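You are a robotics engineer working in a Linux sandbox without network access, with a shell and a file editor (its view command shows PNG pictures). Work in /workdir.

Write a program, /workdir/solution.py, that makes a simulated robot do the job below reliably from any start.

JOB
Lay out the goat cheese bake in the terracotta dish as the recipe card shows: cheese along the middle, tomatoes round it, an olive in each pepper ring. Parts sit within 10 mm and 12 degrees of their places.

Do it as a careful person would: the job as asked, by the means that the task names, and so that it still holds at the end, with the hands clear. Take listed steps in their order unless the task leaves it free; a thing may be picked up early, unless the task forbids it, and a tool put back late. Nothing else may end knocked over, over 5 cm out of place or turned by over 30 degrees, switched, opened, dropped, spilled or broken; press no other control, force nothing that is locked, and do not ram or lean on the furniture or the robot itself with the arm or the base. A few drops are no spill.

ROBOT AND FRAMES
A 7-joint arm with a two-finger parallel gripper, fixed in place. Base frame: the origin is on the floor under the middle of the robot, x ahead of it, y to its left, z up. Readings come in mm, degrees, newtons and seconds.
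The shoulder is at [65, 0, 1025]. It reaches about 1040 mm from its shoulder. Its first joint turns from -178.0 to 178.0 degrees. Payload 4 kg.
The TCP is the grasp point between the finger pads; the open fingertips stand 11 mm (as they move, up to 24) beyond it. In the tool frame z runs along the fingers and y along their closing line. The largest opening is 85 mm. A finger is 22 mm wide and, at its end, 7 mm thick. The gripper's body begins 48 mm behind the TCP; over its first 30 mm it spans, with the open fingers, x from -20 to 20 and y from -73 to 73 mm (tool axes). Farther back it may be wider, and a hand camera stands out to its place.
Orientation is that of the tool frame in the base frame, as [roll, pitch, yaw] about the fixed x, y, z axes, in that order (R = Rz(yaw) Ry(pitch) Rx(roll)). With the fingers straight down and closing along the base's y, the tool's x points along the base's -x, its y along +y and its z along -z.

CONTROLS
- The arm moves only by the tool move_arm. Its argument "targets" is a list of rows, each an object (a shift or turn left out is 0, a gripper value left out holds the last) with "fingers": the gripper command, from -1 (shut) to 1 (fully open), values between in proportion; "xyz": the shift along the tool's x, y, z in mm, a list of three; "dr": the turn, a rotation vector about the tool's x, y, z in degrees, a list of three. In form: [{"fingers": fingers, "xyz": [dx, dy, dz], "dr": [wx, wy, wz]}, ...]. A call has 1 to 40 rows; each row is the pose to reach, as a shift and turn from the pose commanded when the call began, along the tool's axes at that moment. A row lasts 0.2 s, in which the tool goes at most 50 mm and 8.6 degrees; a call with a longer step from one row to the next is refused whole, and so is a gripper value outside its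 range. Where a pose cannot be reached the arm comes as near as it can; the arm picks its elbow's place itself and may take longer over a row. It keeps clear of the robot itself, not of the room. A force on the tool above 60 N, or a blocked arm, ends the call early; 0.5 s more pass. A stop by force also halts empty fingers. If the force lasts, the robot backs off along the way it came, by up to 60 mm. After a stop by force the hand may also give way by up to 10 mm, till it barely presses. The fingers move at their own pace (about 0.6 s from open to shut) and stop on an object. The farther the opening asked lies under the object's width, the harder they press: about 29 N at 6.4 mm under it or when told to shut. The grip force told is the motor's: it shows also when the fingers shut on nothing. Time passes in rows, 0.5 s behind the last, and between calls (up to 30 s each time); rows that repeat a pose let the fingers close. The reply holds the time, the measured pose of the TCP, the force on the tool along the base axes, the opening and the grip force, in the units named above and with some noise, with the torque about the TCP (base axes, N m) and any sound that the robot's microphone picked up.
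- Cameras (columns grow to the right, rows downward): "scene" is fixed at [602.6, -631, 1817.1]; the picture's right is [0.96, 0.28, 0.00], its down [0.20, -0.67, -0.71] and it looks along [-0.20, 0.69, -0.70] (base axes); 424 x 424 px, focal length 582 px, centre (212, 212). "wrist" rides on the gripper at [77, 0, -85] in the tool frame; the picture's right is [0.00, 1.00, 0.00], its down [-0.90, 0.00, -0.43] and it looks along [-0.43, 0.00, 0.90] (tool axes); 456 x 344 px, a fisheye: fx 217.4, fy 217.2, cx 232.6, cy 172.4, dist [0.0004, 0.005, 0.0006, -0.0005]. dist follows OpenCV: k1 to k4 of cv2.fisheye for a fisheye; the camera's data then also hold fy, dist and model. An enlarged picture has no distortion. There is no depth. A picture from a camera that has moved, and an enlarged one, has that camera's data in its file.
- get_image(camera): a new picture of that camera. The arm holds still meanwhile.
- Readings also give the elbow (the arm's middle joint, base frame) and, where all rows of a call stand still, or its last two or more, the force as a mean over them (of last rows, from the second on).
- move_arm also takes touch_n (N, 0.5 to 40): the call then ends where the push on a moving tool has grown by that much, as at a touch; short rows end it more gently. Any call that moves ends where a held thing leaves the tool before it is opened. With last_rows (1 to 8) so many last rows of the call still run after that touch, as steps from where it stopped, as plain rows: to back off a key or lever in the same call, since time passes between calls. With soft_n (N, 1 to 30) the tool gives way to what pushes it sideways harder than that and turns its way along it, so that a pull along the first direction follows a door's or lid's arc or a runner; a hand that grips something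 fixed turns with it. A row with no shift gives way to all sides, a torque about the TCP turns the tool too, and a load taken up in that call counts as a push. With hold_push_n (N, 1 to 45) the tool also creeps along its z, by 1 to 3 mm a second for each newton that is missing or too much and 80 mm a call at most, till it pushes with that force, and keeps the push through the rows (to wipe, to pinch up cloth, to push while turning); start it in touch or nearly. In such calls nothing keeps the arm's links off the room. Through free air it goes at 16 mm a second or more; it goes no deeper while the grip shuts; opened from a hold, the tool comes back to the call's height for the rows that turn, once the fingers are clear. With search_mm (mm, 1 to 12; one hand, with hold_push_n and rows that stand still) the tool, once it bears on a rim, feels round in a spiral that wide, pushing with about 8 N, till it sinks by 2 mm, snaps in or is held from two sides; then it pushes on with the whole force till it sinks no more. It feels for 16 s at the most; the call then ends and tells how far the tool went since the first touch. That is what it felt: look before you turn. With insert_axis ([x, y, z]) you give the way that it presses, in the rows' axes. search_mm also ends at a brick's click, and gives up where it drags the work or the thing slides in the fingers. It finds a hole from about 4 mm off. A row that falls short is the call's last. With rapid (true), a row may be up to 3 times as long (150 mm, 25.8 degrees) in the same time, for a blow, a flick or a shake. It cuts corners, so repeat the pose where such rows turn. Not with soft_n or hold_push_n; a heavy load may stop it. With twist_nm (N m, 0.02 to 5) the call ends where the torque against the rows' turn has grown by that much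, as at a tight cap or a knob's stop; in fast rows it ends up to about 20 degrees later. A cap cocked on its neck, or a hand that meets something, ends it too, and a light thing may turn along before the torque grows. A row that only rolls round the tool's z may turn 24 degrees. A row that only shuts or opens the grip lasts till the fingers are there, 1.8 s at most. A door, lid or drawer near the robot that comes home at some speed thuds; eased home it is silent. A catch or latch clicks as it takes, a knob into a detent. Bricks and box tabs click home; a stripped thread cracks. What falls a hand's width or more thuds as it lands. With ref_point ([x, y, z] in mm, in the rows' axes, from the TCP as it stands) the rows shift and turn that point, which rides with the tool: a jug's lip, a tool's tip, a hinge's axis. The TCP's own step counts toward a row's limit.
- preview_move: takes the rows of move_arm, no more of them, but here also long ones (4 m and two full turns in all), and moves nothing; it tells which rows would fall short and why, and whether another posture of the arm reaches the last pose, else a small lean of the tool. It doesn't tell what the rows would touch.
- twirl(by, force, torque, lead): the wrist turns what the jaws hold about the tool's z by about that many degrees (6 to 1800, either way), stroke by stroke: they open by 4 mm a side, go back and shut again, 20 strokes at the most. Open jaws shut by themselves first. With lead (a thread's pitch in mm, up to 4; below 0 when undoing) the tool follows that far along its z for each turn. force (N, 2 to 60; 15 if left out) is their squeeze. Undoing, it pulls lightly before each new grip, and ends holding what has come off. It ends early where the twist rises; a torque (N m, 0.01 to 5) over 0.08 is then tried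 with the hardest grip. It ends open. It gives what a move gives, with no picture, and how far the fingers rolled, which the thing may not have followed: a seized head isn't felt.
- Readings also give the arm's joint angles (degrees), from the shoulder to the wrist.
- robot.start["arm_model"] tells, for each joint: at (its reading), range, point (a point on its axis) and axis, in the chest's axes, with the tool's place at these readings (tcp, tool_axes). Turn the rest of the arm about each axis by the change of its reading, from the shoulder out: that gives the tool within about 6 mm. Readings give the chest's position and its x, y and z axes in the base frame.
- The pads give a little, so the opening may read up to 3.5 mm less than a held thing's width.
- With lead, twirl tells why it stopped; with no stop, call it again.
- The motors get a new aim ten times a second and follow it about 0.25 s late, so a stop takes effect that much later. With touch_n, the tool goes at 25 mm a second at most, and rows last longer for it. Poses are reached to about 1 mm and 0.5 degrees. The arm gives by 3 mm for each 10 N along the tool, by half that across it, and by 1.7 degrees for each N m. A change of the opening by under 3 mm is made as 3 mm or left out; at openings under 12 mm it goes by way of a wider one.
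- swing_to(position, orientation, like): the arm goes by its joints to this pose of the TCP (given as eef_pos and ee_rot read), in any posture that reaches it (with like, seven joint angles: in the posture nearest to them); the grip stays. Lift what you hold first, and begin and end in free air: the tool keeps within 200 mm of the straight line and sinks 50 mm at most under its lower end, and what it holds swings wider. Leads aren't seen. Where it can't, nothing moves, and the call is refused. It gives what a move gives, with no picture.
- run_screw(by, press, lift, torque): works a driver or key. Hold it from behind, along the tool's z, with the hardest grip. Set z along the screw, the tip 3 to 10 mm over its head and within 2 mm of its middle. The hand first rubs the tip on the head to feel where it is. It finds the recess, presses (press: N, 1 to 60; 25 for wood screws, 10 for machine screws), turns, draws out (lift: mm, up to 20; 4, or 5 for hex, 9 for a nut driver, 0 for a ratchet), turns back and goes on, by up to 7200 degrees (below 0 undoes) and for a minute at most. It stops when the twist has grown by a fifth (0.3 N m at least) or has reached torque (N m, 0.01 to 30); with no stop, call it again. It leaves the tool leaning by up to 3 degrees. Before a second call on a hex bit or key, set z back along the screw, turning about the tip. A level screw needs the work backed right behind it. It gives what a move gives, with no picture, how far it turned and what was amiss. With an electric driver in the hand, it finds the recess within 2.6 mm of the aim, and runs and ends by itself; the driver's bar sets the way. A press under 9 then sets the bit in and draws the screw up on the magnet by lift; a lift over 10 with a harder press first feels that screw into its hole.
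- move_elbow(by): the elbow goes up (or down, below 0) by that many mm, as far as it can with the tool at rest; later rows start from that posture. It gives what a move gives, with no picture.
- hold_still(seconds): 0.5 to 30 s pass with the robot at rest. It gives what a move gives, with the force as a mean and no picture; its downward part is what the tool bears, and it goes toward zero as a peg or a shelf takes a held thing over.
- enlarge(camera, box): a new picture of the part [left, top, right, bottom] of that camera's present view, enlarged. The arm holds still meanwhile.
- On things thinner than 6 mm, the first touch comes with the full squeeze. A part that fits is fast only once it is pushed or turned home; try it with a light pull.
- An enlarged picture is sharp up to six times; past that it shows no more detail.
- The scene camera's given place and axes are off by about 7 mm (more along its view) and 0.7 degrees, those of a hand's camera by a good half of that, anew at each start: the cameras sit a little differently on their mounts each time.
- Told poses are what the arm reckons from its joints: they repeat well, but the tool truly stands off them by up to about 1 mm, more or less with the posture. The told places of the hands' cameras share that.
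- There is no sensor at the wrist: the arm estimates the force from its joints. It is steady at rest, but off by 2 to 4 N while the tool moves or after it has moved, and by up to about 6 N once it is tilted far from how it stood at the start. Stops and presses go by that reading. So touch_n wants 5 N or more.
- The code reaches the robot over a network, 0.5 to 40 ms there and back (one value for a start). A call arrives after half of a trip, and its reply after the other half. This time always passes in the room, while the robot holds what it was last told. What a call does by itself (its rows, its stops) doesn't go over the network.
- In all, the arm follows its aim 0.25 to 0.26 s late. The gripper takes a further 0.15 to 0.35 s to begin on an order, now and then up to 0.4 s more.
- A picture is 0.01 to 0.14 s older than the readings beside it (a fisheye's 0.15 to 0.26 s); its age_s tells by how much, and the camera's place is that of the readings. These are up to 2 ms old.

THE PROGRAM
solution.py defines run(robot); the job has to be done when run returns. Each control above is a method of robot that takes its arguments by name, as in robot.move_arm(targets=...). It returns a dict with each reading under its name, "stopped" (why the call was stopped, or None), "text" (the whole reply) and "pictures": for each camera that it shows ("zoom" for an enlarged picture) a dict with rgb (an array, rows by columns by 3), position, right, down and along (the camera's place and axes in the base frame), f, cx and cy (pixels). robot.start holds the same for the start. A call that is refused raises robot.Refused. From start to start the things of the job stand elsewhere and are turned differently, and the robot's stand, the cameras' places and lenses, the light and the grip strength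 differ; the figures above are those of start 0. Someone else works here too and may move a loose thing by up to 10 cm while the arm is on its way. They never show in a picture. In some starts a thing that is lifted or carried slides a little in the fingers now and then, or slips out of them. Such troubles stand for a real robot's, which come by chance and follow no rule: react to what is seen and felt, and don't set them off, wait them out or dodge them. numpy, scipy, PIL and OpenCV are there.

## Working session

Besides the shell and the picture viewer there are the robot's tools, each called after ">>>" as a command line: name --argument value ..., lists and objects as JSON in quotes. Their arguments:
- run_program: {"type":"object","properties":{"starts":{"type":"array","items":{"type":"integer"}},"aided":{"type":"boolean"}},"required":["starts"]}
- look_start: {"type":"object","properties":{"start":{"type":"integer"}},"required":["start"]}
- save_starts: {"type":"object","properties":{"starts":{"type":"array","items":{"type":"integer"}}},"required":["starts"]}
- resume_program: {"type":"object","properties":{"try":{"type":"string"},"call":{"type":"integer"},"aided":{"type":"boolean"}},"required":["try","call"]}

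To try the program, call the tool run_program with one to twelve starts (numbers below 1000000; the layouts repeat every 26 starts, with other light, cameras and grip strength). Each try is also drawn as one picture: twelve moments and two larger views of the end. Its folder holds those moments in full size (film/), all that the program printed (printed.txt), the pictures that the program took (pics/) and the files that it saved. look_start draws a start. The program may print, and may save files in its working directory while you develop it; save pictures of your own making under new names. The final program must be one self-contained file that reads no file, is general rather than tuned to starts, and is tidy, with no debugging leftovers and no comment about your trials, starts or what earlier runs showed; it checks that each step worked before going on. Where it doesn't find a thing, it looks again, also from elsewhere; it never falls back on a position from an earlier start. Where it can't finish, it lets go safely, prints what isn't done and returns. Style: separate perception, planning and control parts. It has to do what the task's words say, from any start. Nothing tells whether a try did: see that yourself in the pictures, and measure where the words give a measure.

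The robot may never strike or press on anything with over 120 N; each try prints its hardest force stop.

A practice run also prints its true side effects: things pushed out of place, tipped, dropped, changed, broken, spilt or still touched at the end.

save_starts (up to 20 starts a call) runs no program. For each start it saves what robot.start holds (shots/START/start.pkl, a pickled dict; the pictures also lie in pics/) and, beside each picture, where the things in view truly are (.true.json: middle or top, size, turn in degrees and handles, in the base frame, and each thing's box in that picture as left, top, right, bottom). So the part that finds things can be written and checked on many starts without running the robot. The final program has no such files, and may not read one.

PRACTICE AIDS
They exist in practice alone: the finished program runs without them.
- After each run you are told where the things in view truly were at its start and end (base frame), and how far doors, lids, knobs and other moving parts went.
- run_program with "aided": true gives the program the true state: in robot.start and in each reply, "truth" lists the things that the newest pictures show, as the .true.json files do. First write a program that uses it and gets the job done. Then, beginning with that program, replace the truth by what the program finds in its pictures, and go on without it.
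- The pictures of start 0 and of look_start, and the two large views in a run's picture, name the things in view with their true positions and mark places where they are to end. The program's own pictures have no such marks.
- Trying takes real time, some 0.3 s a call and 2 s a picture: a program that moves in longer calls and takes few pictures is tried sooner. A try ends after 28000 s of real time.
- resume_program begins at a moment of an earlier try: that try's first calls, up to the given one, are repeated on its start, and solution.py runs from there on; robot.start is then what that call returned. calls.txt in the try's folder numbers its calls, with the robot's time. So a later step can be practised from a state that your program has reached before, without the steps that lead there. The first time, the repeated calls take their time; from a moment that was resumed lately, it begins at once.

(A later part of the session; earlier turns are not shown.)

View /workdir/runs/072_start59/film.png

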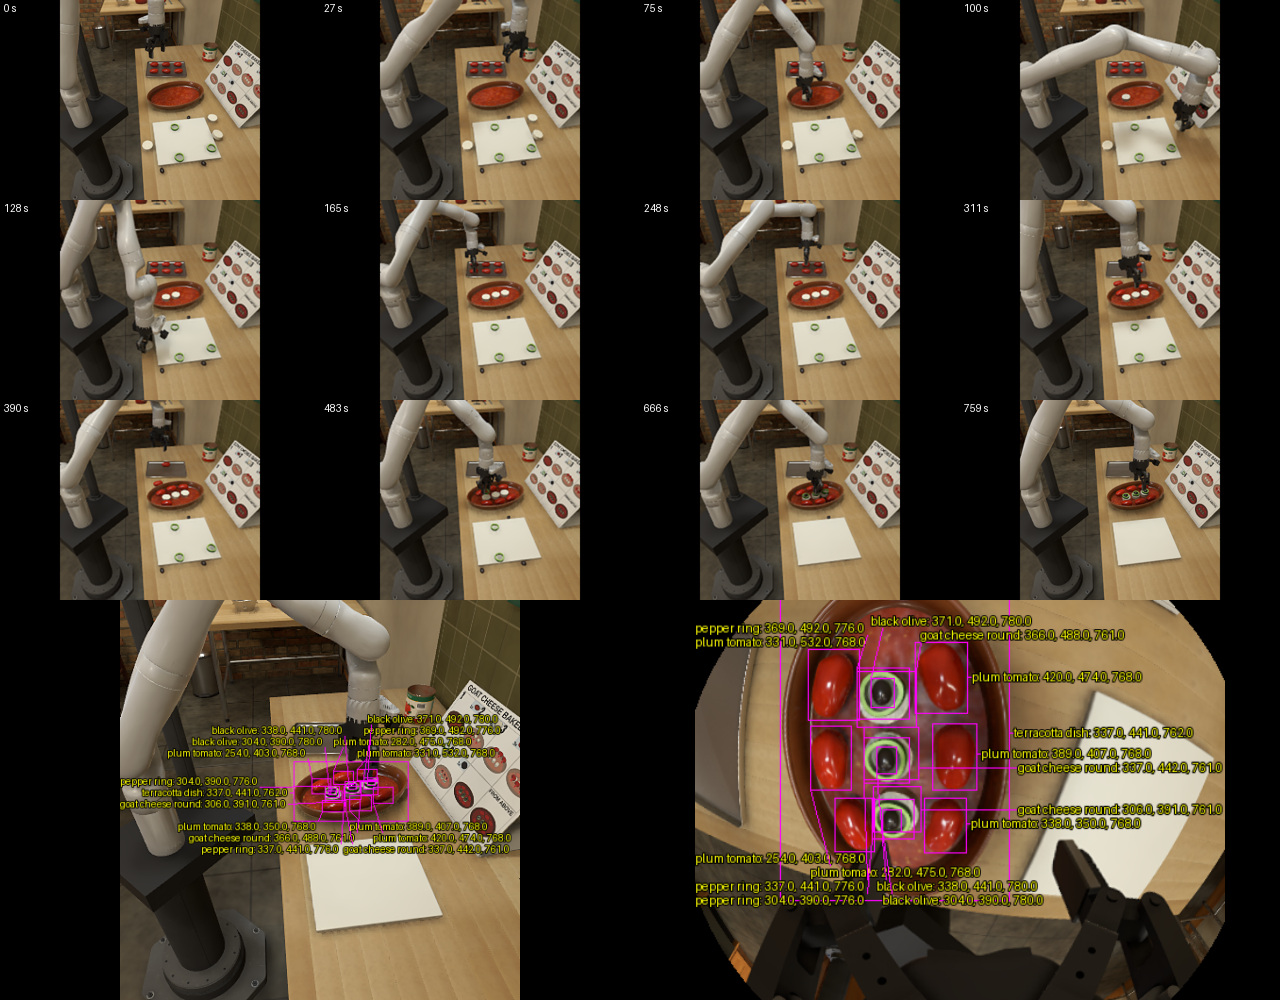

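>>> run_program --starts '[63,64,65,66,67,68,69,70,71,72,73,74]' --aided false

```text
start 63: the program ran to its end; ended at 622 s after 422 calls; force stops 0; side effects: none; picture: runs/073_start63/film.png
truly, at the start (base frame, mm): terracotta dish middle [386.0, 403.0, 762.0], turned -44.0 degrees; plum tomato middle [84.0, 611.0, 760.0], turned 50.0 degrees; plum tomato middle [150.0, 550.0, 760.0], turned 57.0 degrees; plum tomato middle [142.0, 673.0, 760.0], turned 54.0 degrees; plum tomato middle [208.0, 612.0, 760.0], turned 41.0 degrees; plum tomato middle [199.0, 736.0, 760.0], turned 43.0 degrees; plum tomato middle [265.0, 675.0, 760.0], turned 56.0 degrees; goat cheese round middle [745.0, 47.0, 750.0], turned 75.0 degrees; pepper ring middle [664.0, 102.0, 757.0], turned 158.0 degrees; black olive middle [547.0, 229.0, 760.0], turned -155.0 degrees; goat cheese round middle [819.0, 131.0, 750.0], turned -167.0 degrees; pepper ring middle [603.0, -4.0, 757.0], turned -167.0 degrees; black olive middle [433.0, 59.0, 748.0], turned 155.0 degrees; goat cheese round middle [639.0, 328.0, 757.0], turned -19.0 degrees; pepper ring middle [271.0, 267.0, 745.0], turned -55.0 degrees; black olive middle [484.0, 139.0, 760.0], turned 72.0 degrees
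truly, at the end (base frame, mm): terracotta dish middle [386.0, 403.0, 762.0], turned -44.0 degrees; plum tomato middle [297.0, 416.0, 768.0], turned -62.0 degrees; plum tomato middle [405.0, 315.0, 768.0], turned -27.0 degrees; plum tomato middle [368.0, 493.0, 768.0], turned -28.0 degrees; plum tomato middle [342.0, 356.0, 768.0], turned -44.0 degrees; plum tomato middle [430.0, 446.0, 768.0], turned -43.0 degrees; plum tomato middle [475.0, 387.0, 768.0], turned -62.0 degrees; goat cheese round middle [386.0, 401.0, 761.0], turned -177.0 degrees; pepper ring middle [430.0, 361.0, 776.0], turned 179.0 degrees; black olive middle [389.0, 400.0, 780.0], turned -46.0 degrees; goat cheese round middle [343.0, 442.0, 761.0], turned -125.0 degrees; pepper ring middle [386.0, 402.0, 776.0], turned -74.0 degrees; black olive middle [429.0, 359.0, 780.0], turned 136.0 degrees; goat cheese round middle [430.0, 361.0, 761.0], turned -62.0 degrees; pepper ring middle [343.0, 443.0, 776.0], turned -40.0 degrees; black olive middle [341.0, 445.0, 780.0], turned 130.0 degrees
The bake is laid out.

start 64: the program ran to its end; ended at 978 s after 632 calls; force stops 0; side effects: none; picture: runs/073_start64/film.png
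truly, at the start (base frame, mm): terracotta dish middle [491.0, 81.0, 762.0], turned 180.0 degrees; plum tomato middle [362.0, 428.0, 760.0], turned 0.0 degrees; plum tomato middle [357.0, 338.0, 760.0], turned 7.0 degrees; plum tomato middle [447.0, 424.0, 760.0], turned 4.0 degrees; plum tomato middle [442.0, 334.0, 760.0], turned -9.0 degrees; plum tomato middle [532.0, 420.0, 760.0], turned -8.0 degrees; plum tomato middle [527.0, 330.0, 760.0], turned 6.0 degrees; goat cheese round middle [303.0, -198.0, 762.0], turned 7.0 degrees; pepper ring middle [627.0, -277.0, 745.0], turned 110.0 degrees; black olive middle [251.0, -222.0, 748.0], turned -92.0 degrees; goat cheese round middle [262.0, -5.0, 750.0], turned 33.0 degrees; pepper ring middle [331.0, -106.0, 745.0], turned -55.0 degrees; black olive middle [271.0, -414.0, 748.0], turned -161.0 degrees; goat cheese round middle [371.0, -429.0, 750.0], turned 54.0 degrees; pepper ring middle [517.0, -183.0, 757.0], turned -69.0 degrees; black olive middle [398.0, -258.0, 760.0], turned 23.0 degrees
truly, at the end (base frame, mm): terracotta dish middle [491.0, 81.0, 762.0], turned 180.0 degrees; plum tomato middle [569.0, 130.0, 768.0], turned -15.0 degrees; plum tomato middle [494.0, 144.0, 768.0], turned 0.0 degrees; plum tomato middle [495.0, 18.0, 768.0], turned 0.0 degrees; plum tomato middle [421.0, 132.0, 768.0], turned 16.0 degrees; plum tomato middle [572.0, 32.0, 768.0], turned 17.0 degrees; plum tomato middle [423.0, 29.0, 768.0], turned -17.0 degrees; goat cheese round middle [554.0, 84.0, 761.0], turned 54.0 degrees; pepper ring middle [435.0, 81.0, 776.0], turned 169.0 degrees; black olive middle [557.0, 83.0, 780.0], turned -5.0 degrees; goat cheese round middle [493.0, 81.0, 761.0], turned 49.0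 degrees; pepper ring middle [555.0, 80.0, 776.0], turned 134.0 degrees; black olive middle [493.0, 80.0, 780.0], turned 180.0 degrees; goat cheese round middle [437.0, 81.0, 761.0], turned 160.0 degrees; pepper ring middle [496.0, 82.0, 776.0], turned -38.0 degrees; black olive middle [433.0, 78.0, 780.0], turned -3.0 degrees
Trying again: the dish has moved.
Trying again: the dish has moved.
Trying again: the tomato has moved.
Trying again: stopped on the way: stopped in row 5: the held thing left the tool; the commanded pose is now the measured one.
The bake is laid out.

start 65: the program ran to its end; ended at 640 s after 432 calls; force stops 0; side effects: none; picture: runs/073_start65/film.png
truly, at the start (base frame, mm): terracotta dish middle [349.0, 433.0, 762.0], turned -51.0 degrees; plum tomato middle [25.0, 652.0, 760.0], turned 42.0 degrees; plum tomato middle [81.0, 582.0, 760.0], turned 48.0 degrees; plum tomato middle [91.0, 705.0, 760.0], turned 45.0 degrees; plum tomato middle [147.0, 635.0, 760.0], turned 32.0 degrees; plum tomato middle [157.0, 759.0, 760.0], turned 34.0 degrees; plum tomato middle [214.0, 689.0, 760.0], turned 48.0 degrees; goat cheese round middle [586.0, 35.0, 762.0], turned 162.0 degrees; pepper ring middle [673.0, -16.0, 745.0], turned -12.0 degrees; black olive middle [495.0, -12.0, 760.0], turned -138.0 degrees; goat cheese round middle [281.0, 181.0, 750.0], turned 108.0 degrees; pepper ring middle [500.0, 201.0, 757.0], turned 174.0 degrees; black olive middle [637.0, 289.0, 748.0], turned -168.0 degrees; goat cheese round middle [715.0, 84.0, 762.0], turned -1.0 degrees; pepper ring middle [556.0, 116.0, 757.0], turned -42.0 degrees; black olive middle [460.0, 42.0, 760.0], turned -13.0 degrees
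truly, at the end (base frame, mm): terracotta dish middle [348.0, 431.0, 762.0], turned -51.0 degrees; plum tomato middle [355.0, 341.0, 768.0], turned -36.0 degrees; plum tomato middle [397.0, 470.0, 768.0], turned -52.0 degrees; plum tomato middle [343.0, 523.0, 768.0], turned -36.0 degrees; plum tomato middle [262.0, 456.0, 768.0], turned -68.0 degrees; plum tomato middle [303.0, 393.0, 768.0], turned -50.0 degrees; plum tomato middle [437.0, 405.0, 768.0], turned -68.0 degrees; goat cheese round middle [385.0, 386.0, 761.0], turned -102.0 degrees; pepper ring middle [350.0, 431.0, 776.0], turned 71.0 degrees; black olive middle [353.0, 431.0, 780.0], turned -52.0 degrees; goat cheese round middle [312.0, 477.0, 761.0], turned 132.0 degrees; pepper ring middle [311.0, 478.0, 776.0], turned -147.0 degrees; black olive middle [391.0, 385.0, 780.0], turned -53.0 degrees; goat cheese round middle [348.0, 429.0, 761.0], turned 97.0 degrees; pepper ring middle [388.0, 385.0, 776.0], turned 28.0 degrees; black olive middle [315.0, 478.0, 780.0], turned 125.0 degrees
The bake is laid out.

start 66: the program ran to its end; ended at 888 s after 575 calls; force stops 0; side effects: none; picture: runs/073_start66/film.png
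truly, at the start (base frame, mm): terracotta dish middle [496.0, 82.0, 762.0], turned -89.0 degrees; plum tomato middle [363.0, 489.0, 760.0], turned 5.0 degrees; plum tomato middle [366.0, 399.0, 760.0], turned 12.0 degrees; plum tomato middle [447.0, 492.0, 760.0], turned 9.0 degrees; plum tomato middle [451.0, 402.0, 760.0], turned -4.0 degrees; plum tomato middle [532.0, 496.0, 760.0], turned -2.0 degrees; plum tomato middle [536.0, 406.0, 760.0], turned 11.0 degrees; goat cheese round middle [300.0, 38.0, 750.0], turned 136.0 degrees; pepper ring middle [294.0, -155.0, 751.0], turned 28.0 degrees; black olive middle [296.0, -316.0, 748.0], turned 26.0 degrees; goat cheese round middle [556.0, -382.0, 750.0], turned -95.0 degrees; pepper ring middle [440.0, -286.0, 757.0], turned 171.0 degrees; black olive middle [425.0, -172.0, 760.0], turned 133.0 degrees; goat cheese round middle [564.0, -188.0, 762.0], turned -132.0 degrees; pepper ring middle [481.0, -407.0, 745.0], turned 98.0 degrees; black olive middle [322.0, -363.0, 748.0], turned -175.0 degrees
truly, at the end (base frame, mm): terracotta dish middle [496.0, 82.0, 762.0], turned -89.0 degrees; plum tomato middle [447.0, 8.0, 768.0], turned -73.0 degrees; plum tomato middle [557.0, 82.0, 768.0], turned -89.0 degrees; plum tomato middle [548.0, 10.0, 768.0], turned -106.0 degrees; plum tomato middle [442.0, 153.0, 768.0], turned -108.0 degrees; plum tomato middle [433.0, 82.0, 768.0], turned -89.0 degrees; plum tomato middle [545.0, 156.0, 768.0], turned -73.0 degrees; goat cheese round middle [496.0, 83.0, 761.0], turned -178.0 degrees; pepper ring middle [497.0, 82.0, 776.0], turned 73.0 degrees; black olive middle [499.0, 19.0, 780.0], turned -86.0 degrees; goat cheese round middle [492.0, 142.0, 761.0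], turned -4.0 degrees; pepper ring middle [498.0, 22.0, 776.0], turned -159.0 degrees; black olive middle [497.0, 142.0, 780.0], turned -90.0 degrees; goat cheese round middle [498.0, 22.0, 761.0], turned -71.0 degrees; pepper ring middle [495.0, 142.0, 776.0], turned 159.0 degrees; black olive middle [497.0, 82.0, 780.0], turned 96.0 degrees
Trying again: the tomato slipped out.
Trying again: the tomato has moved.
Trying again: stopped on the way: stopped in row 10: the held thing left the tool; the commanded pose is now the measured one.
Trying again: the olive slipped out.
The bake is laid out.

start 67: the program ran to its end; ended at 1490 s after 875 calls; force stops 0; side effects: none; picture: runs/073_start67/film.png
truly, at the start (base frame, mm): terracotta dish middle [410.0, 368.0, 762.0], turned -40.0 degrees; plum tomato middle [94.0, 617.0, 760.0], turned 38.0 degrees; plum tomato middle [146.0, 544.0, 760.0], turned 45.0 degrees; plum tomato middle [164.0, 666.0, 760.0], turned 42.0 degrees; plum tomato middle [216.0, 592.0, 760.0], turned 29.0 degrees; plum tomato middle [233.0, 715.0, 760.0], turned 30.0 degrees; plum tomato middle [285.0, 642.0, 760.0], turned 44.0 degrees; goat cheese round middle [359.0, 145.0, 750.0], turned -34.0 degrees; pepper ring middle [655.0, 194.0, 757.0], turned 106.0 degrees; black olive middle [620.0, 150.0, 760.0], turned -101.0 degrees; goat cheese round middle [533.0, 94.0, 762.0], turned -153.0 degrees; pepper ring middle [263.0, 211.0, 745.0], turned 123.0 degrees; black olive middle [430.0, 90.0, 748.0], turned 116.0 degrees; goat cheese round middle [740.0, 184.0, 750.0], turned 14.0 degrees; pepper ring middle [666.0, -60.0, 757.0], turned -160.0 degrees; black olive middle [795.0, 2.0, 749.0],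 turned 47.0 degrees
truly, at the end (base frame, mm): terracotta dish middle [410.0, 368.0, 762.0], turned -40.0 degrees; plum tomato middle [436.0, 281.0, 768.0], turned -24.0 degrees; plum tomato middle [386.0, 453.0, 768.0], turned -24.0 degrees; plum tomato middle [498.0, 360.0, 768.0], turned -57.0 degrees; plum tomato middle [449.0, 417.0, 768.0], turned -40.0 degrees; plum tomato middle [371.0, 320.0, 768.0], turned -41.0 degrees; plum tomato middle [320.0, 376.0, 768.0], turned -57.0 degrees; goat cheese round middle [409.0, 368.0, 761.0], turned -59.0 degrees; pepper ring middle [364.0, 404.0, 776.0], turned 141.0 degrees; black olive middle [367.0, 406.0, 780.0], turned -41.0 degrees; goat cheese round middle [457.0, 330.0, 761.0], turned -164.0 degrees; pepper ring middle [410.0, 367.0, 776.0], turned 127.0 degrees; black olive middle [411.0, 368.0, 780.0], turned 139.0 degrees; goat cheese round middle [367.0, 406.0, 761.0], turned 49.0 degrees; pepper ring middle [456.0, 328.0, 776.0], turned -111.0 degrees; prep board middle [621.0, 32.0, 746.0], turned -52.0 degrees
Trying again: the olive slipped out.
Trying again: no olive lies where one was seen.
Trying again: no room or reach to move the olive.
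Trying again: no room or reach to move the olive.
Trying again: no room or reach to move the olive.
Trying again: the olive at (60, 0) in the dish is not there.
Trying again: no room or reach to move the olive.
Trying again: no room or reach to move the olive.
Trying again: no room or reach to move the olive.
Trying again: no room or reach to move the olive.
Trying again: the olive at (60, 0) in the dish is not there.
Trying again: no olive lies where one was seen.
Trying again: no room or reach to move the olive.
Trying again: no room or reach to move the olive.
Trying again: no room or reach to move the olive.
Trying again: the olive at (60, 0) in the dish is not there.
Trying again: no room or reach to move the olive.
Trying again: no room or reach to move the olive.
Trying again: no room or reach to move the olive.
Trying again: no room or reach to move the olive.
Not done: olive at (60, 0) in the dish

start 68: the program ran to its end; ended at 744 s after 486 calls; force stops 0; side effects: none; picture: runs/073_start68/film.png
truly, at the start (base frame, mm): terracotta dish middle [333.0, 388.0, 762.0], turned -44.0 degrees; plum tomato middle [19.0, 604.0, 760.0], turned 55.0 degrees; plum tomato middle [90.0, 549.0, 760.0], turned 61.0 degrees; plum tomato middle [71.0, 671.0, 760.0], turned 59.0 degrees; plum tomato middle [142.0, 615.0, 760.0], turned 45.0 degrees; plum tomato middle [124.0, 738.0, 760.0], turned 47.0 degrees; plum tomato middle [195.0, 682.0, 760.0], turned 61.0 degrees; goat cheese round middle [615.0, -31.0, 750.0], turned -28.0 degrees; pepper ring middle [585.0, 252.0, 757.0], turned 30.0 degrees; black olive middle [252.0, 184.0, 748.0], turned -87.0 degrees; goat cheese round middle [688.0, 224.0, 750.0], turned -57.0 degrees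; pepper ring middle [549.0, -85.0, 745.0], turned 60.0 degrees; black olive middle [736.0, 132.0, 748.0], turned -155.0 degrees; goat cheese round middle [210.0, 295.0, 750.0], turned 38.0 degrees; pepper ring middle [558.0, 169.0, 757.0], turned 130.0 degrees; black olive middle [474.0, 22.0, 760.0], turned 124.0 degrees
truly, at the end (base frame, mm): terracotta dish middle [333.0, 388.0, 762.0], turned -44.0 degrees; plum tomato middle [290.0, 344.0, 768.0], turned -44.0 degrees; plum tomato middle [245.0, 405.0, 768.0], turned -62.0 degrees; plum tomato middle [378.0, 434.0, 768.0], turned -46.0 degrees; plum tomato middle [350.0, 299.0, 768.0], turned -29.0 degrees; plum tomato middle [422.0, 371.0, 768.0], turned -62.0 degrees; plum tomato middle [317.0, 476.0, 768.0], turned -26.0 degrees; goat cheese round middle [334.0, 387.0, 761.0], turned 62.0 degrees; pepper ring middle [377.0, 345.0, 776.0], turned 41.0 degrees; black olive middle [335.0, 387.0, 780.0], turned -43.0 degrees; goat cheese round middle [292.0, 431.0, 761.0], turned -26.0 degrees; pepper ring middle [291.0, 429.0, 776.0], turned 135.0 degrees; black olive middle [377.0, 344.0, 780.0], turned 135.0 degrees; goat cheese round middle [376.0, 347.0, 761.0], turned 81.0 degrees; pepper ring middle [334.0, 387.0, 776.0], turned -154.0 degrees; black olive middle [291.0, 428.0, 780.0], turned -45.0 degrees
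Trying again: the tomato has moved.
Trying again: the pepper ring slipped out.
The bake is laid out.

start 69: the program ran to its end; ended at 673 s after 444 calls; force stops 0; side effects: none; picture: runs/073_start69/film.png
truly, at the start (base frame, mm): terracotta dish middle [309.0, 413.0, 762.0], turned -46.0 degrees; plum tomato middle [-16.0, 611.0, 760.0], turned 49.0 degrees; plum tomato middle [49.0, 548.0, 760.0], turned 55.0 degrees; plum tomato middle [44.0, 672.0, 760.0], turned 52.0 degrees; plum tomato middle [108.0, 609.0, 760.0], turned 39.0 degrees; plum tomato middle [103.0, 733.0, 760.0], turned 41.0 degrees; plum tomato middle [167.0, 670.0, 760.0], turned 55.0 degrees; goat cheese round middle [518.0, -55.0, 756.0], turned -35.0 degrees; pepper ring middle [317.0, 178.0, 745.0], turned 112.0 degrees; black olive middle [570.0, -21.0, 748.0], turned -36.0 degrees; goat cheese round middle [569.0, 149.0, 762.0], turned 139.0 degrees; pepper ring middle [416.0, 22.0, 745.0], turned 14.0 degrees; black olive middle [539.0, 75.0, 760.0], turned 161.0 degrees; goat cheese round middle [226.0, 253.0, 750.0], turned 7.0 degrees; pepper ring middle [672.0, 1.0, 745.0], turned -123.0 degrees; black olive middle [583.0, 335.0, 748.0], turned -1.0 degrees
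truly, at the end (base frame, mm): terracotta dish middle [309.0, 413.0, 762.0], turned -46.0 degrees; plum tomato middle [222.0, 430.0, 768.0], turned -63.0 degrees; plum tomato middle [296.0, 503.0, 768.0], turned -29.0 degrees; plum tomato middle [324.0, 323.0, 768.0], turned -30.0 degrees; plum tomato middle [397.0, 395.0, 768.0], turned -63.0 degrees; plum tomato middle [355.0, 457.0, 768.0], turned -46.0 degrees; plum tomato middle [265.0, 370.0, 768.0], turned -46.0 degrees; goat cheese round middle [351.0, 369.0, 761.0], turned 40.0 degrees; pepper ring middle [309.0, 411.0, 776.0], turned 156.0 degrees; black olive middle [306.0, 407.0, 780.0], turned 134.0 degrees; goat cheese round middle [311.0, 411.0, 761.0], turned -132.0 degrees; pepper ring middle [267.0, 456.0, 776.0], turned 44.0 degrees; black olive middle [270.0, 455.0, 780.0], turned -46.0 degrees; goat cheese round middle [269.0, 455.0, 761.0], turned 5.0 degrees; pepper ring middle [351.0, 369.0, 776.0], turned -78.0 degrees; black olive middle [352.0, 369.0, 780.0], turned 136.0 degrees
The bake is laid out.

start 70: the program ran to its end; ended at 627 s after 425 calls; force stops 0; side effects: none; picture: runs/073_start70/film.png
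truly, at the start (base frame, mm): terracotta dish middle [356.0, 357.0, 762.0], turned -45.0 degrees; plum tomato middle [19.0, 515.0, 760.0], turned 46.0 degrees; plum tomato middle [80.0, 449.0, 760.0], turned 52.0 degrees; plum tomato middle [81.0, 573.0, 760.0], turned 49.0 degrees; plum tomato middle [142.0, 506.0, 760.0], turned 36.0 degrees; plum tomato middle [144.0, 630.0, 760.0], turned 38.0 degrees; plum tomato middle [205.0, 564.0, 760.0], turned 52.0 degrees; goat cheese round middle [277.0, 197.0, 750.0], turned 134.0 degrees; pepper ring middle [741.0, 93.0, 754.0], turned -153.0 degrees; black olive middle [579.0, 339.0, 748.0], turned -24.0 degrees; goat cheese round middle [701.0, -9.0, 750.0], turned 57.0 degrees; pepper ring middle [653.0, -107.0, 745.0], turned 160.0 degrees; black olive middle [621.0, 129.0, 760.0], turned 21.0 degrees; goat cheese round middle [570.0, 264.0, 762.0], turned -45.0 degrees; pepper ring middle [519.0, -78.0, 745.0], turned 179.0 degrees; black olive middle [656.0, 284.0, 748.0], turned -69.0 degrees
truly, at the end (base frame, mm): terracotta dish middle [355.0, 357.0, 762.0], turned -45.0 degrees; plum tomato middle [447.0, 342.0, 768.0], turned -62.0 degrees; plum tomato middle [340.0, 447.0, 768.0], turned -28.0 degrees; plum tomato middle [373.0, 268.0, 768.0], turned -28.0 degrees; plum tomato middle [266.0, 372.0, 768.0], turned -62.0 degrees; plum tomato middle [400.0, 401.0, 768.0], turned -45.0 degrees; plum tomato middle [311.0, 310.0, 768.0], turned -45.0 degrees; goat cheese round middle [356.0, 356.0, 761.0], turned -166.0 degrees; pepper ring middle [398.0, 313.0, 776.0], turned -95.0 degrees; black olive middle [399.0, 313.0, 780.0], turned -44.0 degrees; goat cheese round middle [312.0, 396.0, 761.0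], turned 118.0 degrees; pepper ring middle [356.0, 356.0, 776.0], turned -140.0 degrees; black olive middle [314.0, 399.0, 780.0], turned 136.0 degrees; goat cheese round middle [397.0, 313.0, 761.0], turned -75.0 degrees; pepper ring middle [313.0, 399.0, 776.0], turned -150.0 degrees; black olive middle [358.0, 357.0, 780.0], turned -45.0 degrees
The bake is laid out.

start 71: the program ran to its end; ended at 81 s after 44 calls; force stops 0; side effects: none; picture: runs/073_start71/film.png
truly, at the start (base frame, mm): terracotta dish middle [362.0, 333.0, 762.0], turned 21.0 degrees; plum tomato middle [81.0, 548.0, 760.0], turned 68.0 degrees; plum tomato middle [162.0, 509.0, 760.0], turned 74.0 degrees; plum tomato middle [117.0, 624.0, 760.0], turned 71.0 degrees; plum tomato middle [199.0, 586.0, 760.0], turned 58.0 degrees; plum tomato middle [154.0, 701.0, 760.0], turned 60.0 degrees; plum tomato middle [235.0, 663.0, 760.0], turned 74.0 degrees; goat cheese round middle [678.0, 106.0, 762.0], turned -123.0 degrees; pepper ring middle [788.0, 213.0, 745.0], turned -111.0 degrees; black olive middle [431.0, 117.0, 748.0], turned -63.0 degrees; goat cheese round middle [670.0, -88.0, 757.0], turned -100.0 degrees; pepper ring middle [609.0, 285.0, 745.0], turned -54.0 degrees; black olive middle [528.0, -26.0, 748.0], turned -67.0 degrees; goat cheese round middle [834.0, 48.0, 750.0], turned -88.0 degrees; pepper ring middle [588.0, 188.0, 755.0], turned -166.0 degrees; black olive middle [735.0, 262.0, 748.0], turned 27.0 degrees
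truly, at the end (base frame, mm): terracotta dish middle [362.0, 333.0, 762.0], turned 21.0 degrees; plum tomato middle [81.0, 548.0, 760.0], turned 68.0 degrees; plum tomato middle [162.0, 509.0, 760.0], turned 74.0 degrees; plum tomato middle [117.0, 624.0, 760.0], turned 71.0 degrees; plum tomato middle [199.0, 586.0, 760.0], turned 58.0 degrees; plum tomato middle [154.0, 701.0, 760.0], turned 60.0 degrees; plum tomato middle [235.0, 663.0, 760.0], turned 74.0 degrees; goat cheese round middle [678.0, 106.0, 762.0], turned -123.0 degrees; pepper ring middle [788.0, 213.0, 745.0], turned -111.0 degrees; black olive middle [431.0, 117.0, 748.0], turned -63.0 degrees; goat cheese round middle [670.0, -88.0, 757.0], turned -100.0 degrees; pepper ring middle [609.0, 285.0, 745.0], turned -54.0 degrees; black olive middle [528.0, -26.0, 748.0], turned -67.0 degrees; goat cheese round middle [834.0, 48.0, 750.0], turned -88.0 degrees; pepper ring middle [588.0, 188.0, 755.0], turned -166.0 degrees; black olive middle [735.0, 262.0, 748.0], turned 27.0 degrees
Stopped: the dish's rim could not be measured.
Not done: cheese round at (-60, 0) in the dish; cheese round at (0, 0) in the dish; cheese round at (60, 0) in the dish; tomato at (-74, 51) in the dish; tomato at (74, 51) in the dish; tomato at (0, 61) in the dish; tomato at (-74, -51) in the dish; tomato at (74, -51) in the dish; tomato at (0, -61) in the dish; pepper ring at (-60, 0) in the dish; pepper ring at (0, 0) in the dish; pepper ring at (60, 0) in the dish; olive at (-60, 0) in the dish; olive at (0, 0) in the dish; olive at (60, 0) in the dish

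start 72: the program ran to its end; ended at 765 s after 489 calls; force stops 0; side effects: none; picture: runs/073_start72/film.png
truly, at the start (base frame, mm): terracotta dish middle [447.0, 507.0, 762.0], turned -49.0 degrees; plum tomato middle [80.0, 641.0, 760.0], turned 51.0 degrees; plum tomato middle [147.0, 581.0, 760.0], turned 57.0 degrees; plum tomato middle [138.0, 704.0, 760.0], turned 54.0 degrees; plum tomato middle [204.0, 643.0, 760.0], turned 41.0 degrees; plum tomato middle [195.0, 767.0, 760.0], turned 43.0 degrees; plum tomato middle [261.0, 706.0, 760.0], turned 57.0 degrees; goat cheese round middle [349.0, 351.0, 750.0], turned -164.0 degrees; pepper ring middle [515.0, 170.0, 753.0], turned -105.0 degrees; black olive middle [666.0, 76.0, 748.0], turned -149.0 degrees; goat cheese round middle [696.0, 197.0, 762.0], turned -23.0 degrees; pepper ring middle [565.0, 88.0, 745.0], turned 101.0 degrees; black olive middle [704.0, 419.0, 748.0], turned -17.0 degrees; goat cheese round middle [431.0, 262.0, 750.0], turned 164.0 degrees; pepper ring middle [583.0, 227.0, 757.0], turned -31.0 degrees; black olive middle [669.0, 269.0, 760.0], turned -159.0 degrees
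truly, at the end (base frame, mm): terracotta dish middle [447.0, 507.0, 762.0], turned -49.0 degrees; plum tomato middle [437.0, 600.0, 768.0], turned -33.0 degrees; plum tomato middle [495.0, 549.0, 768.0], turned -50.0 degrees; plum tomato middle [457.0, 417.0, 768.0], turned -34.0 degrees; plum tomato middle [360.0, 528.0, 768.0], turned -68.0 degrees; plum tomato middle [537.0, 485.0, 768.0], turned -66.0 degrees; plum tomato middle [399.0, 466.0, 768.0], turned -49.0 degrees; goat cheese round middle [447.0, 508.0, 761.0], turned -122.0 degrees; pepper ring middle [448.0, 508.0, 776.0], turned -93.0 degrees; black olive middle [447.0, 509.0, 779.0], turned -42.0 degrees; goat cheese round middle [484.0, 462.0, 761.0], turned 47.0 degrees; pepper ring middle [408.0, 553.0, 776.0], turned 128.0 degrees; black olive middle [486.0, 461.0, 780.0], turned 132.0 degrees; goat cheese round middle [407.0, 551.0, 761.0], turned -154.0 degrees; pepper ring middle [486.0, 461.0, 776.0], turned -20.0 degrees; black olive middle [406.0, 553.0, 780.0], turned -50.0 degrees
Trying again: the tomato has moved.
The bake is laid out.

start 73: the program ran to its end; ended at 623 s after 436 calls; force stops 0; side effects: none; picture: runs/073_start73/film.png
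truly, at the start (base frame, mm): terracotta dish middle [271.0, 444.0, 762.0], turned 47.0 degrees; plum tomato middle [14.0, 635.0, 760.0], turned 52.0 degrees; plum tomato middle [82.0, 577.0, 760.0], turned 59.0 degrees; plum tomato middle [69.0, 700.0, 760.0], turned 56.0 degrees; plum tomato middle [138.0, 641.0, 760.0], turned 43.0 degrees; plum tomato middle [125.0, 764.0, 760.0], turned 45.0 degrees; plum tomato middle [193.0, 706.0, 760.0], turned 58.0 degrees; goat cheese round middle [261.0, 189.0, 750.0], turned -101.0 degrees; pepper ring middle [529.0, 267.0, 757.0], turned 33.0 degrees; black olive middle [509.0, 119.0, 760.0], turned -16.0 degrees; goat cheese round middle [348.0, 136.0, 762.0], turned 58.0 degrees; pepper ring middle [651.0, 16.0, 745.0], turned 108.0 degrees; black olive middle [571.0, 239.0, 760.0], turned 138.0 degrees; goat cheese round middle [411.0, 183.0, 762.0], turned 71.0 degrees; pepper ring middle [560.0, 366.0, 745.0], turned 123.0 degrees; black olive middle [522.0, 49.0, 760.0], turned -13.0 degrees
truly, at the end (base frame, mm): terracotta dish middle [272.0, 443.0, 762.0], turned 47.0 degrees; plum tomato middle [285.0, 532.0, 768.0], turned 30.0 degrees; plum tomato middle [226.0, 487.0, 768.0], turned 47.0 degrees; plum tomato middle [258.0, 354.0, 768.0], turned 29.0 degrees; plum tomato middle [181.0, 425.0, 768.0], turned 63.0 degrees; plum tomato middle [361.0, 462.0, 768.0], turned 63.0 degrees; plum tomato middle [315.0, 402.0, 768.0], turned 46.0 degrees; goat cheese round middle [231.0, 401.0, 761.0], turned -85.0 degrees; pepper ring middle [312.0, 487.0, 776.0], turned 125.0 degrees; black olive middle [234.0, 397.0, 780.0], turned 44.0 degrees; goat cheese round middle [272.0, 445.0, 761.0], turned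 90.0 degrees; pepper ring middle [231.0, 400.0, 776.0], turned -176.0 degrees; black olive middle [313.0, 484.0, 780.0], turned -134.0 degrees; goat cheese round middle [315.0, 484.0, 761.0], turned 104.0 degrees; pepper ring middle [272.0, 444.0, 776.0], turned 169.0 degrees; black olive middle [272.0, 444.0, 780.0], turned 46.0 degrees
The bake is laid out.

start 74: the program ran to its end; ended at 804 s after 531 calls; force stops 0; side effects: none; picture: runs/073_start74/film.png
truly, at the start (base frame, mm): terracotta dish middle [342.0, 258.0, 762.0], turned 133.0 degrees; plum tomato middle [107.0, 548.0, 760.0], turned 43.0 degrees; plum tomato middle [165.0, 479.0, 760.0], turned 50.0 degrees; plum tomato middle [172.0, 603.0, 760.0], turned 47.0 degrees; plum tomato middle [230.0, 534.0, 760.0], turned 34.0 degrees; plum tomato middle [237.0, 658.0, 760.0], turned 35.0 degrees; plum tomato middle [295.0, 589.0, 760.0], turned 49.0 degrees; goat cheese round middle [587.0, 125.0, 762.0], turned 114.0 degrees; pepper ring middle [622.0, -146.0, 745.0], turned -134.0 degrees; black olive middle [532.0, -26.0, 760.0], turned -74.0 degrees; goat cheese round middle [713.0, -71.0, 750.0], turned 27.0 degrees; pepper ring middle [667.0, 302.0, 745.0], turned -62.0 degrees; black olive middle [529.0, -109.0, 748.0], turned -4.0 degrees; goat cheese round middle [603.0, 6.0, 762.0], turned 95.0 degrees; pepper ring middle [537.0, 321.0, 745.0], turned -133.0 degrees; black olive middle [750.0, 106.0, 760.0], turned 15.0 degrees
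truly, at the end (base frame, mm): terracotta dish middle [342.0, 258.0, 762.0], turned 134.0 degrees; plum tomato middle [330.0, 349.0, 768.0], turned -30.0 degrees; plum tomato middle [388.0, 301.0, 768.0], turned -47.0 degrees; plum tomato middle [357.0, 170.0, 768.0], turned -30.0 degrees; plum tomato middle [255.0, 275.0, 768.0], turned -65.0 degrees; plum tomato middle [295.0, 213.0, 768.0], turned -47.0 degrees; plum tomato middle [430.0, 238.0, 768.0], turned -64.0 degrees; goat cheese round middle [384.0, 214.0, 761.0], turned 97.0 degrees; pepper ring middle [384.0, 214.0, 776.0], turned -46.0 degrees; black olive middle [303.0, 303.0, 780.0], turned 132.0 degrees; goat cheese round middle [301.0, 299.0, 761.0], turned 131.0 degrees; pepper ring middle [302.0, 302.0, 776.0], turned -92.0 degrees; black olive middle [384.0, 213.0, 780.0], turned -46.0 degrees; goat cheese round middle [342.0, 257.0, 761.0], turned 94.0 degrees; pepper ring middle [342.0, 258.0, 776.0], turned -120.0 degrees; black olive middle [342.0, 256.0, 780.0], turned -45.0 degrees
The bake is laid out.
```

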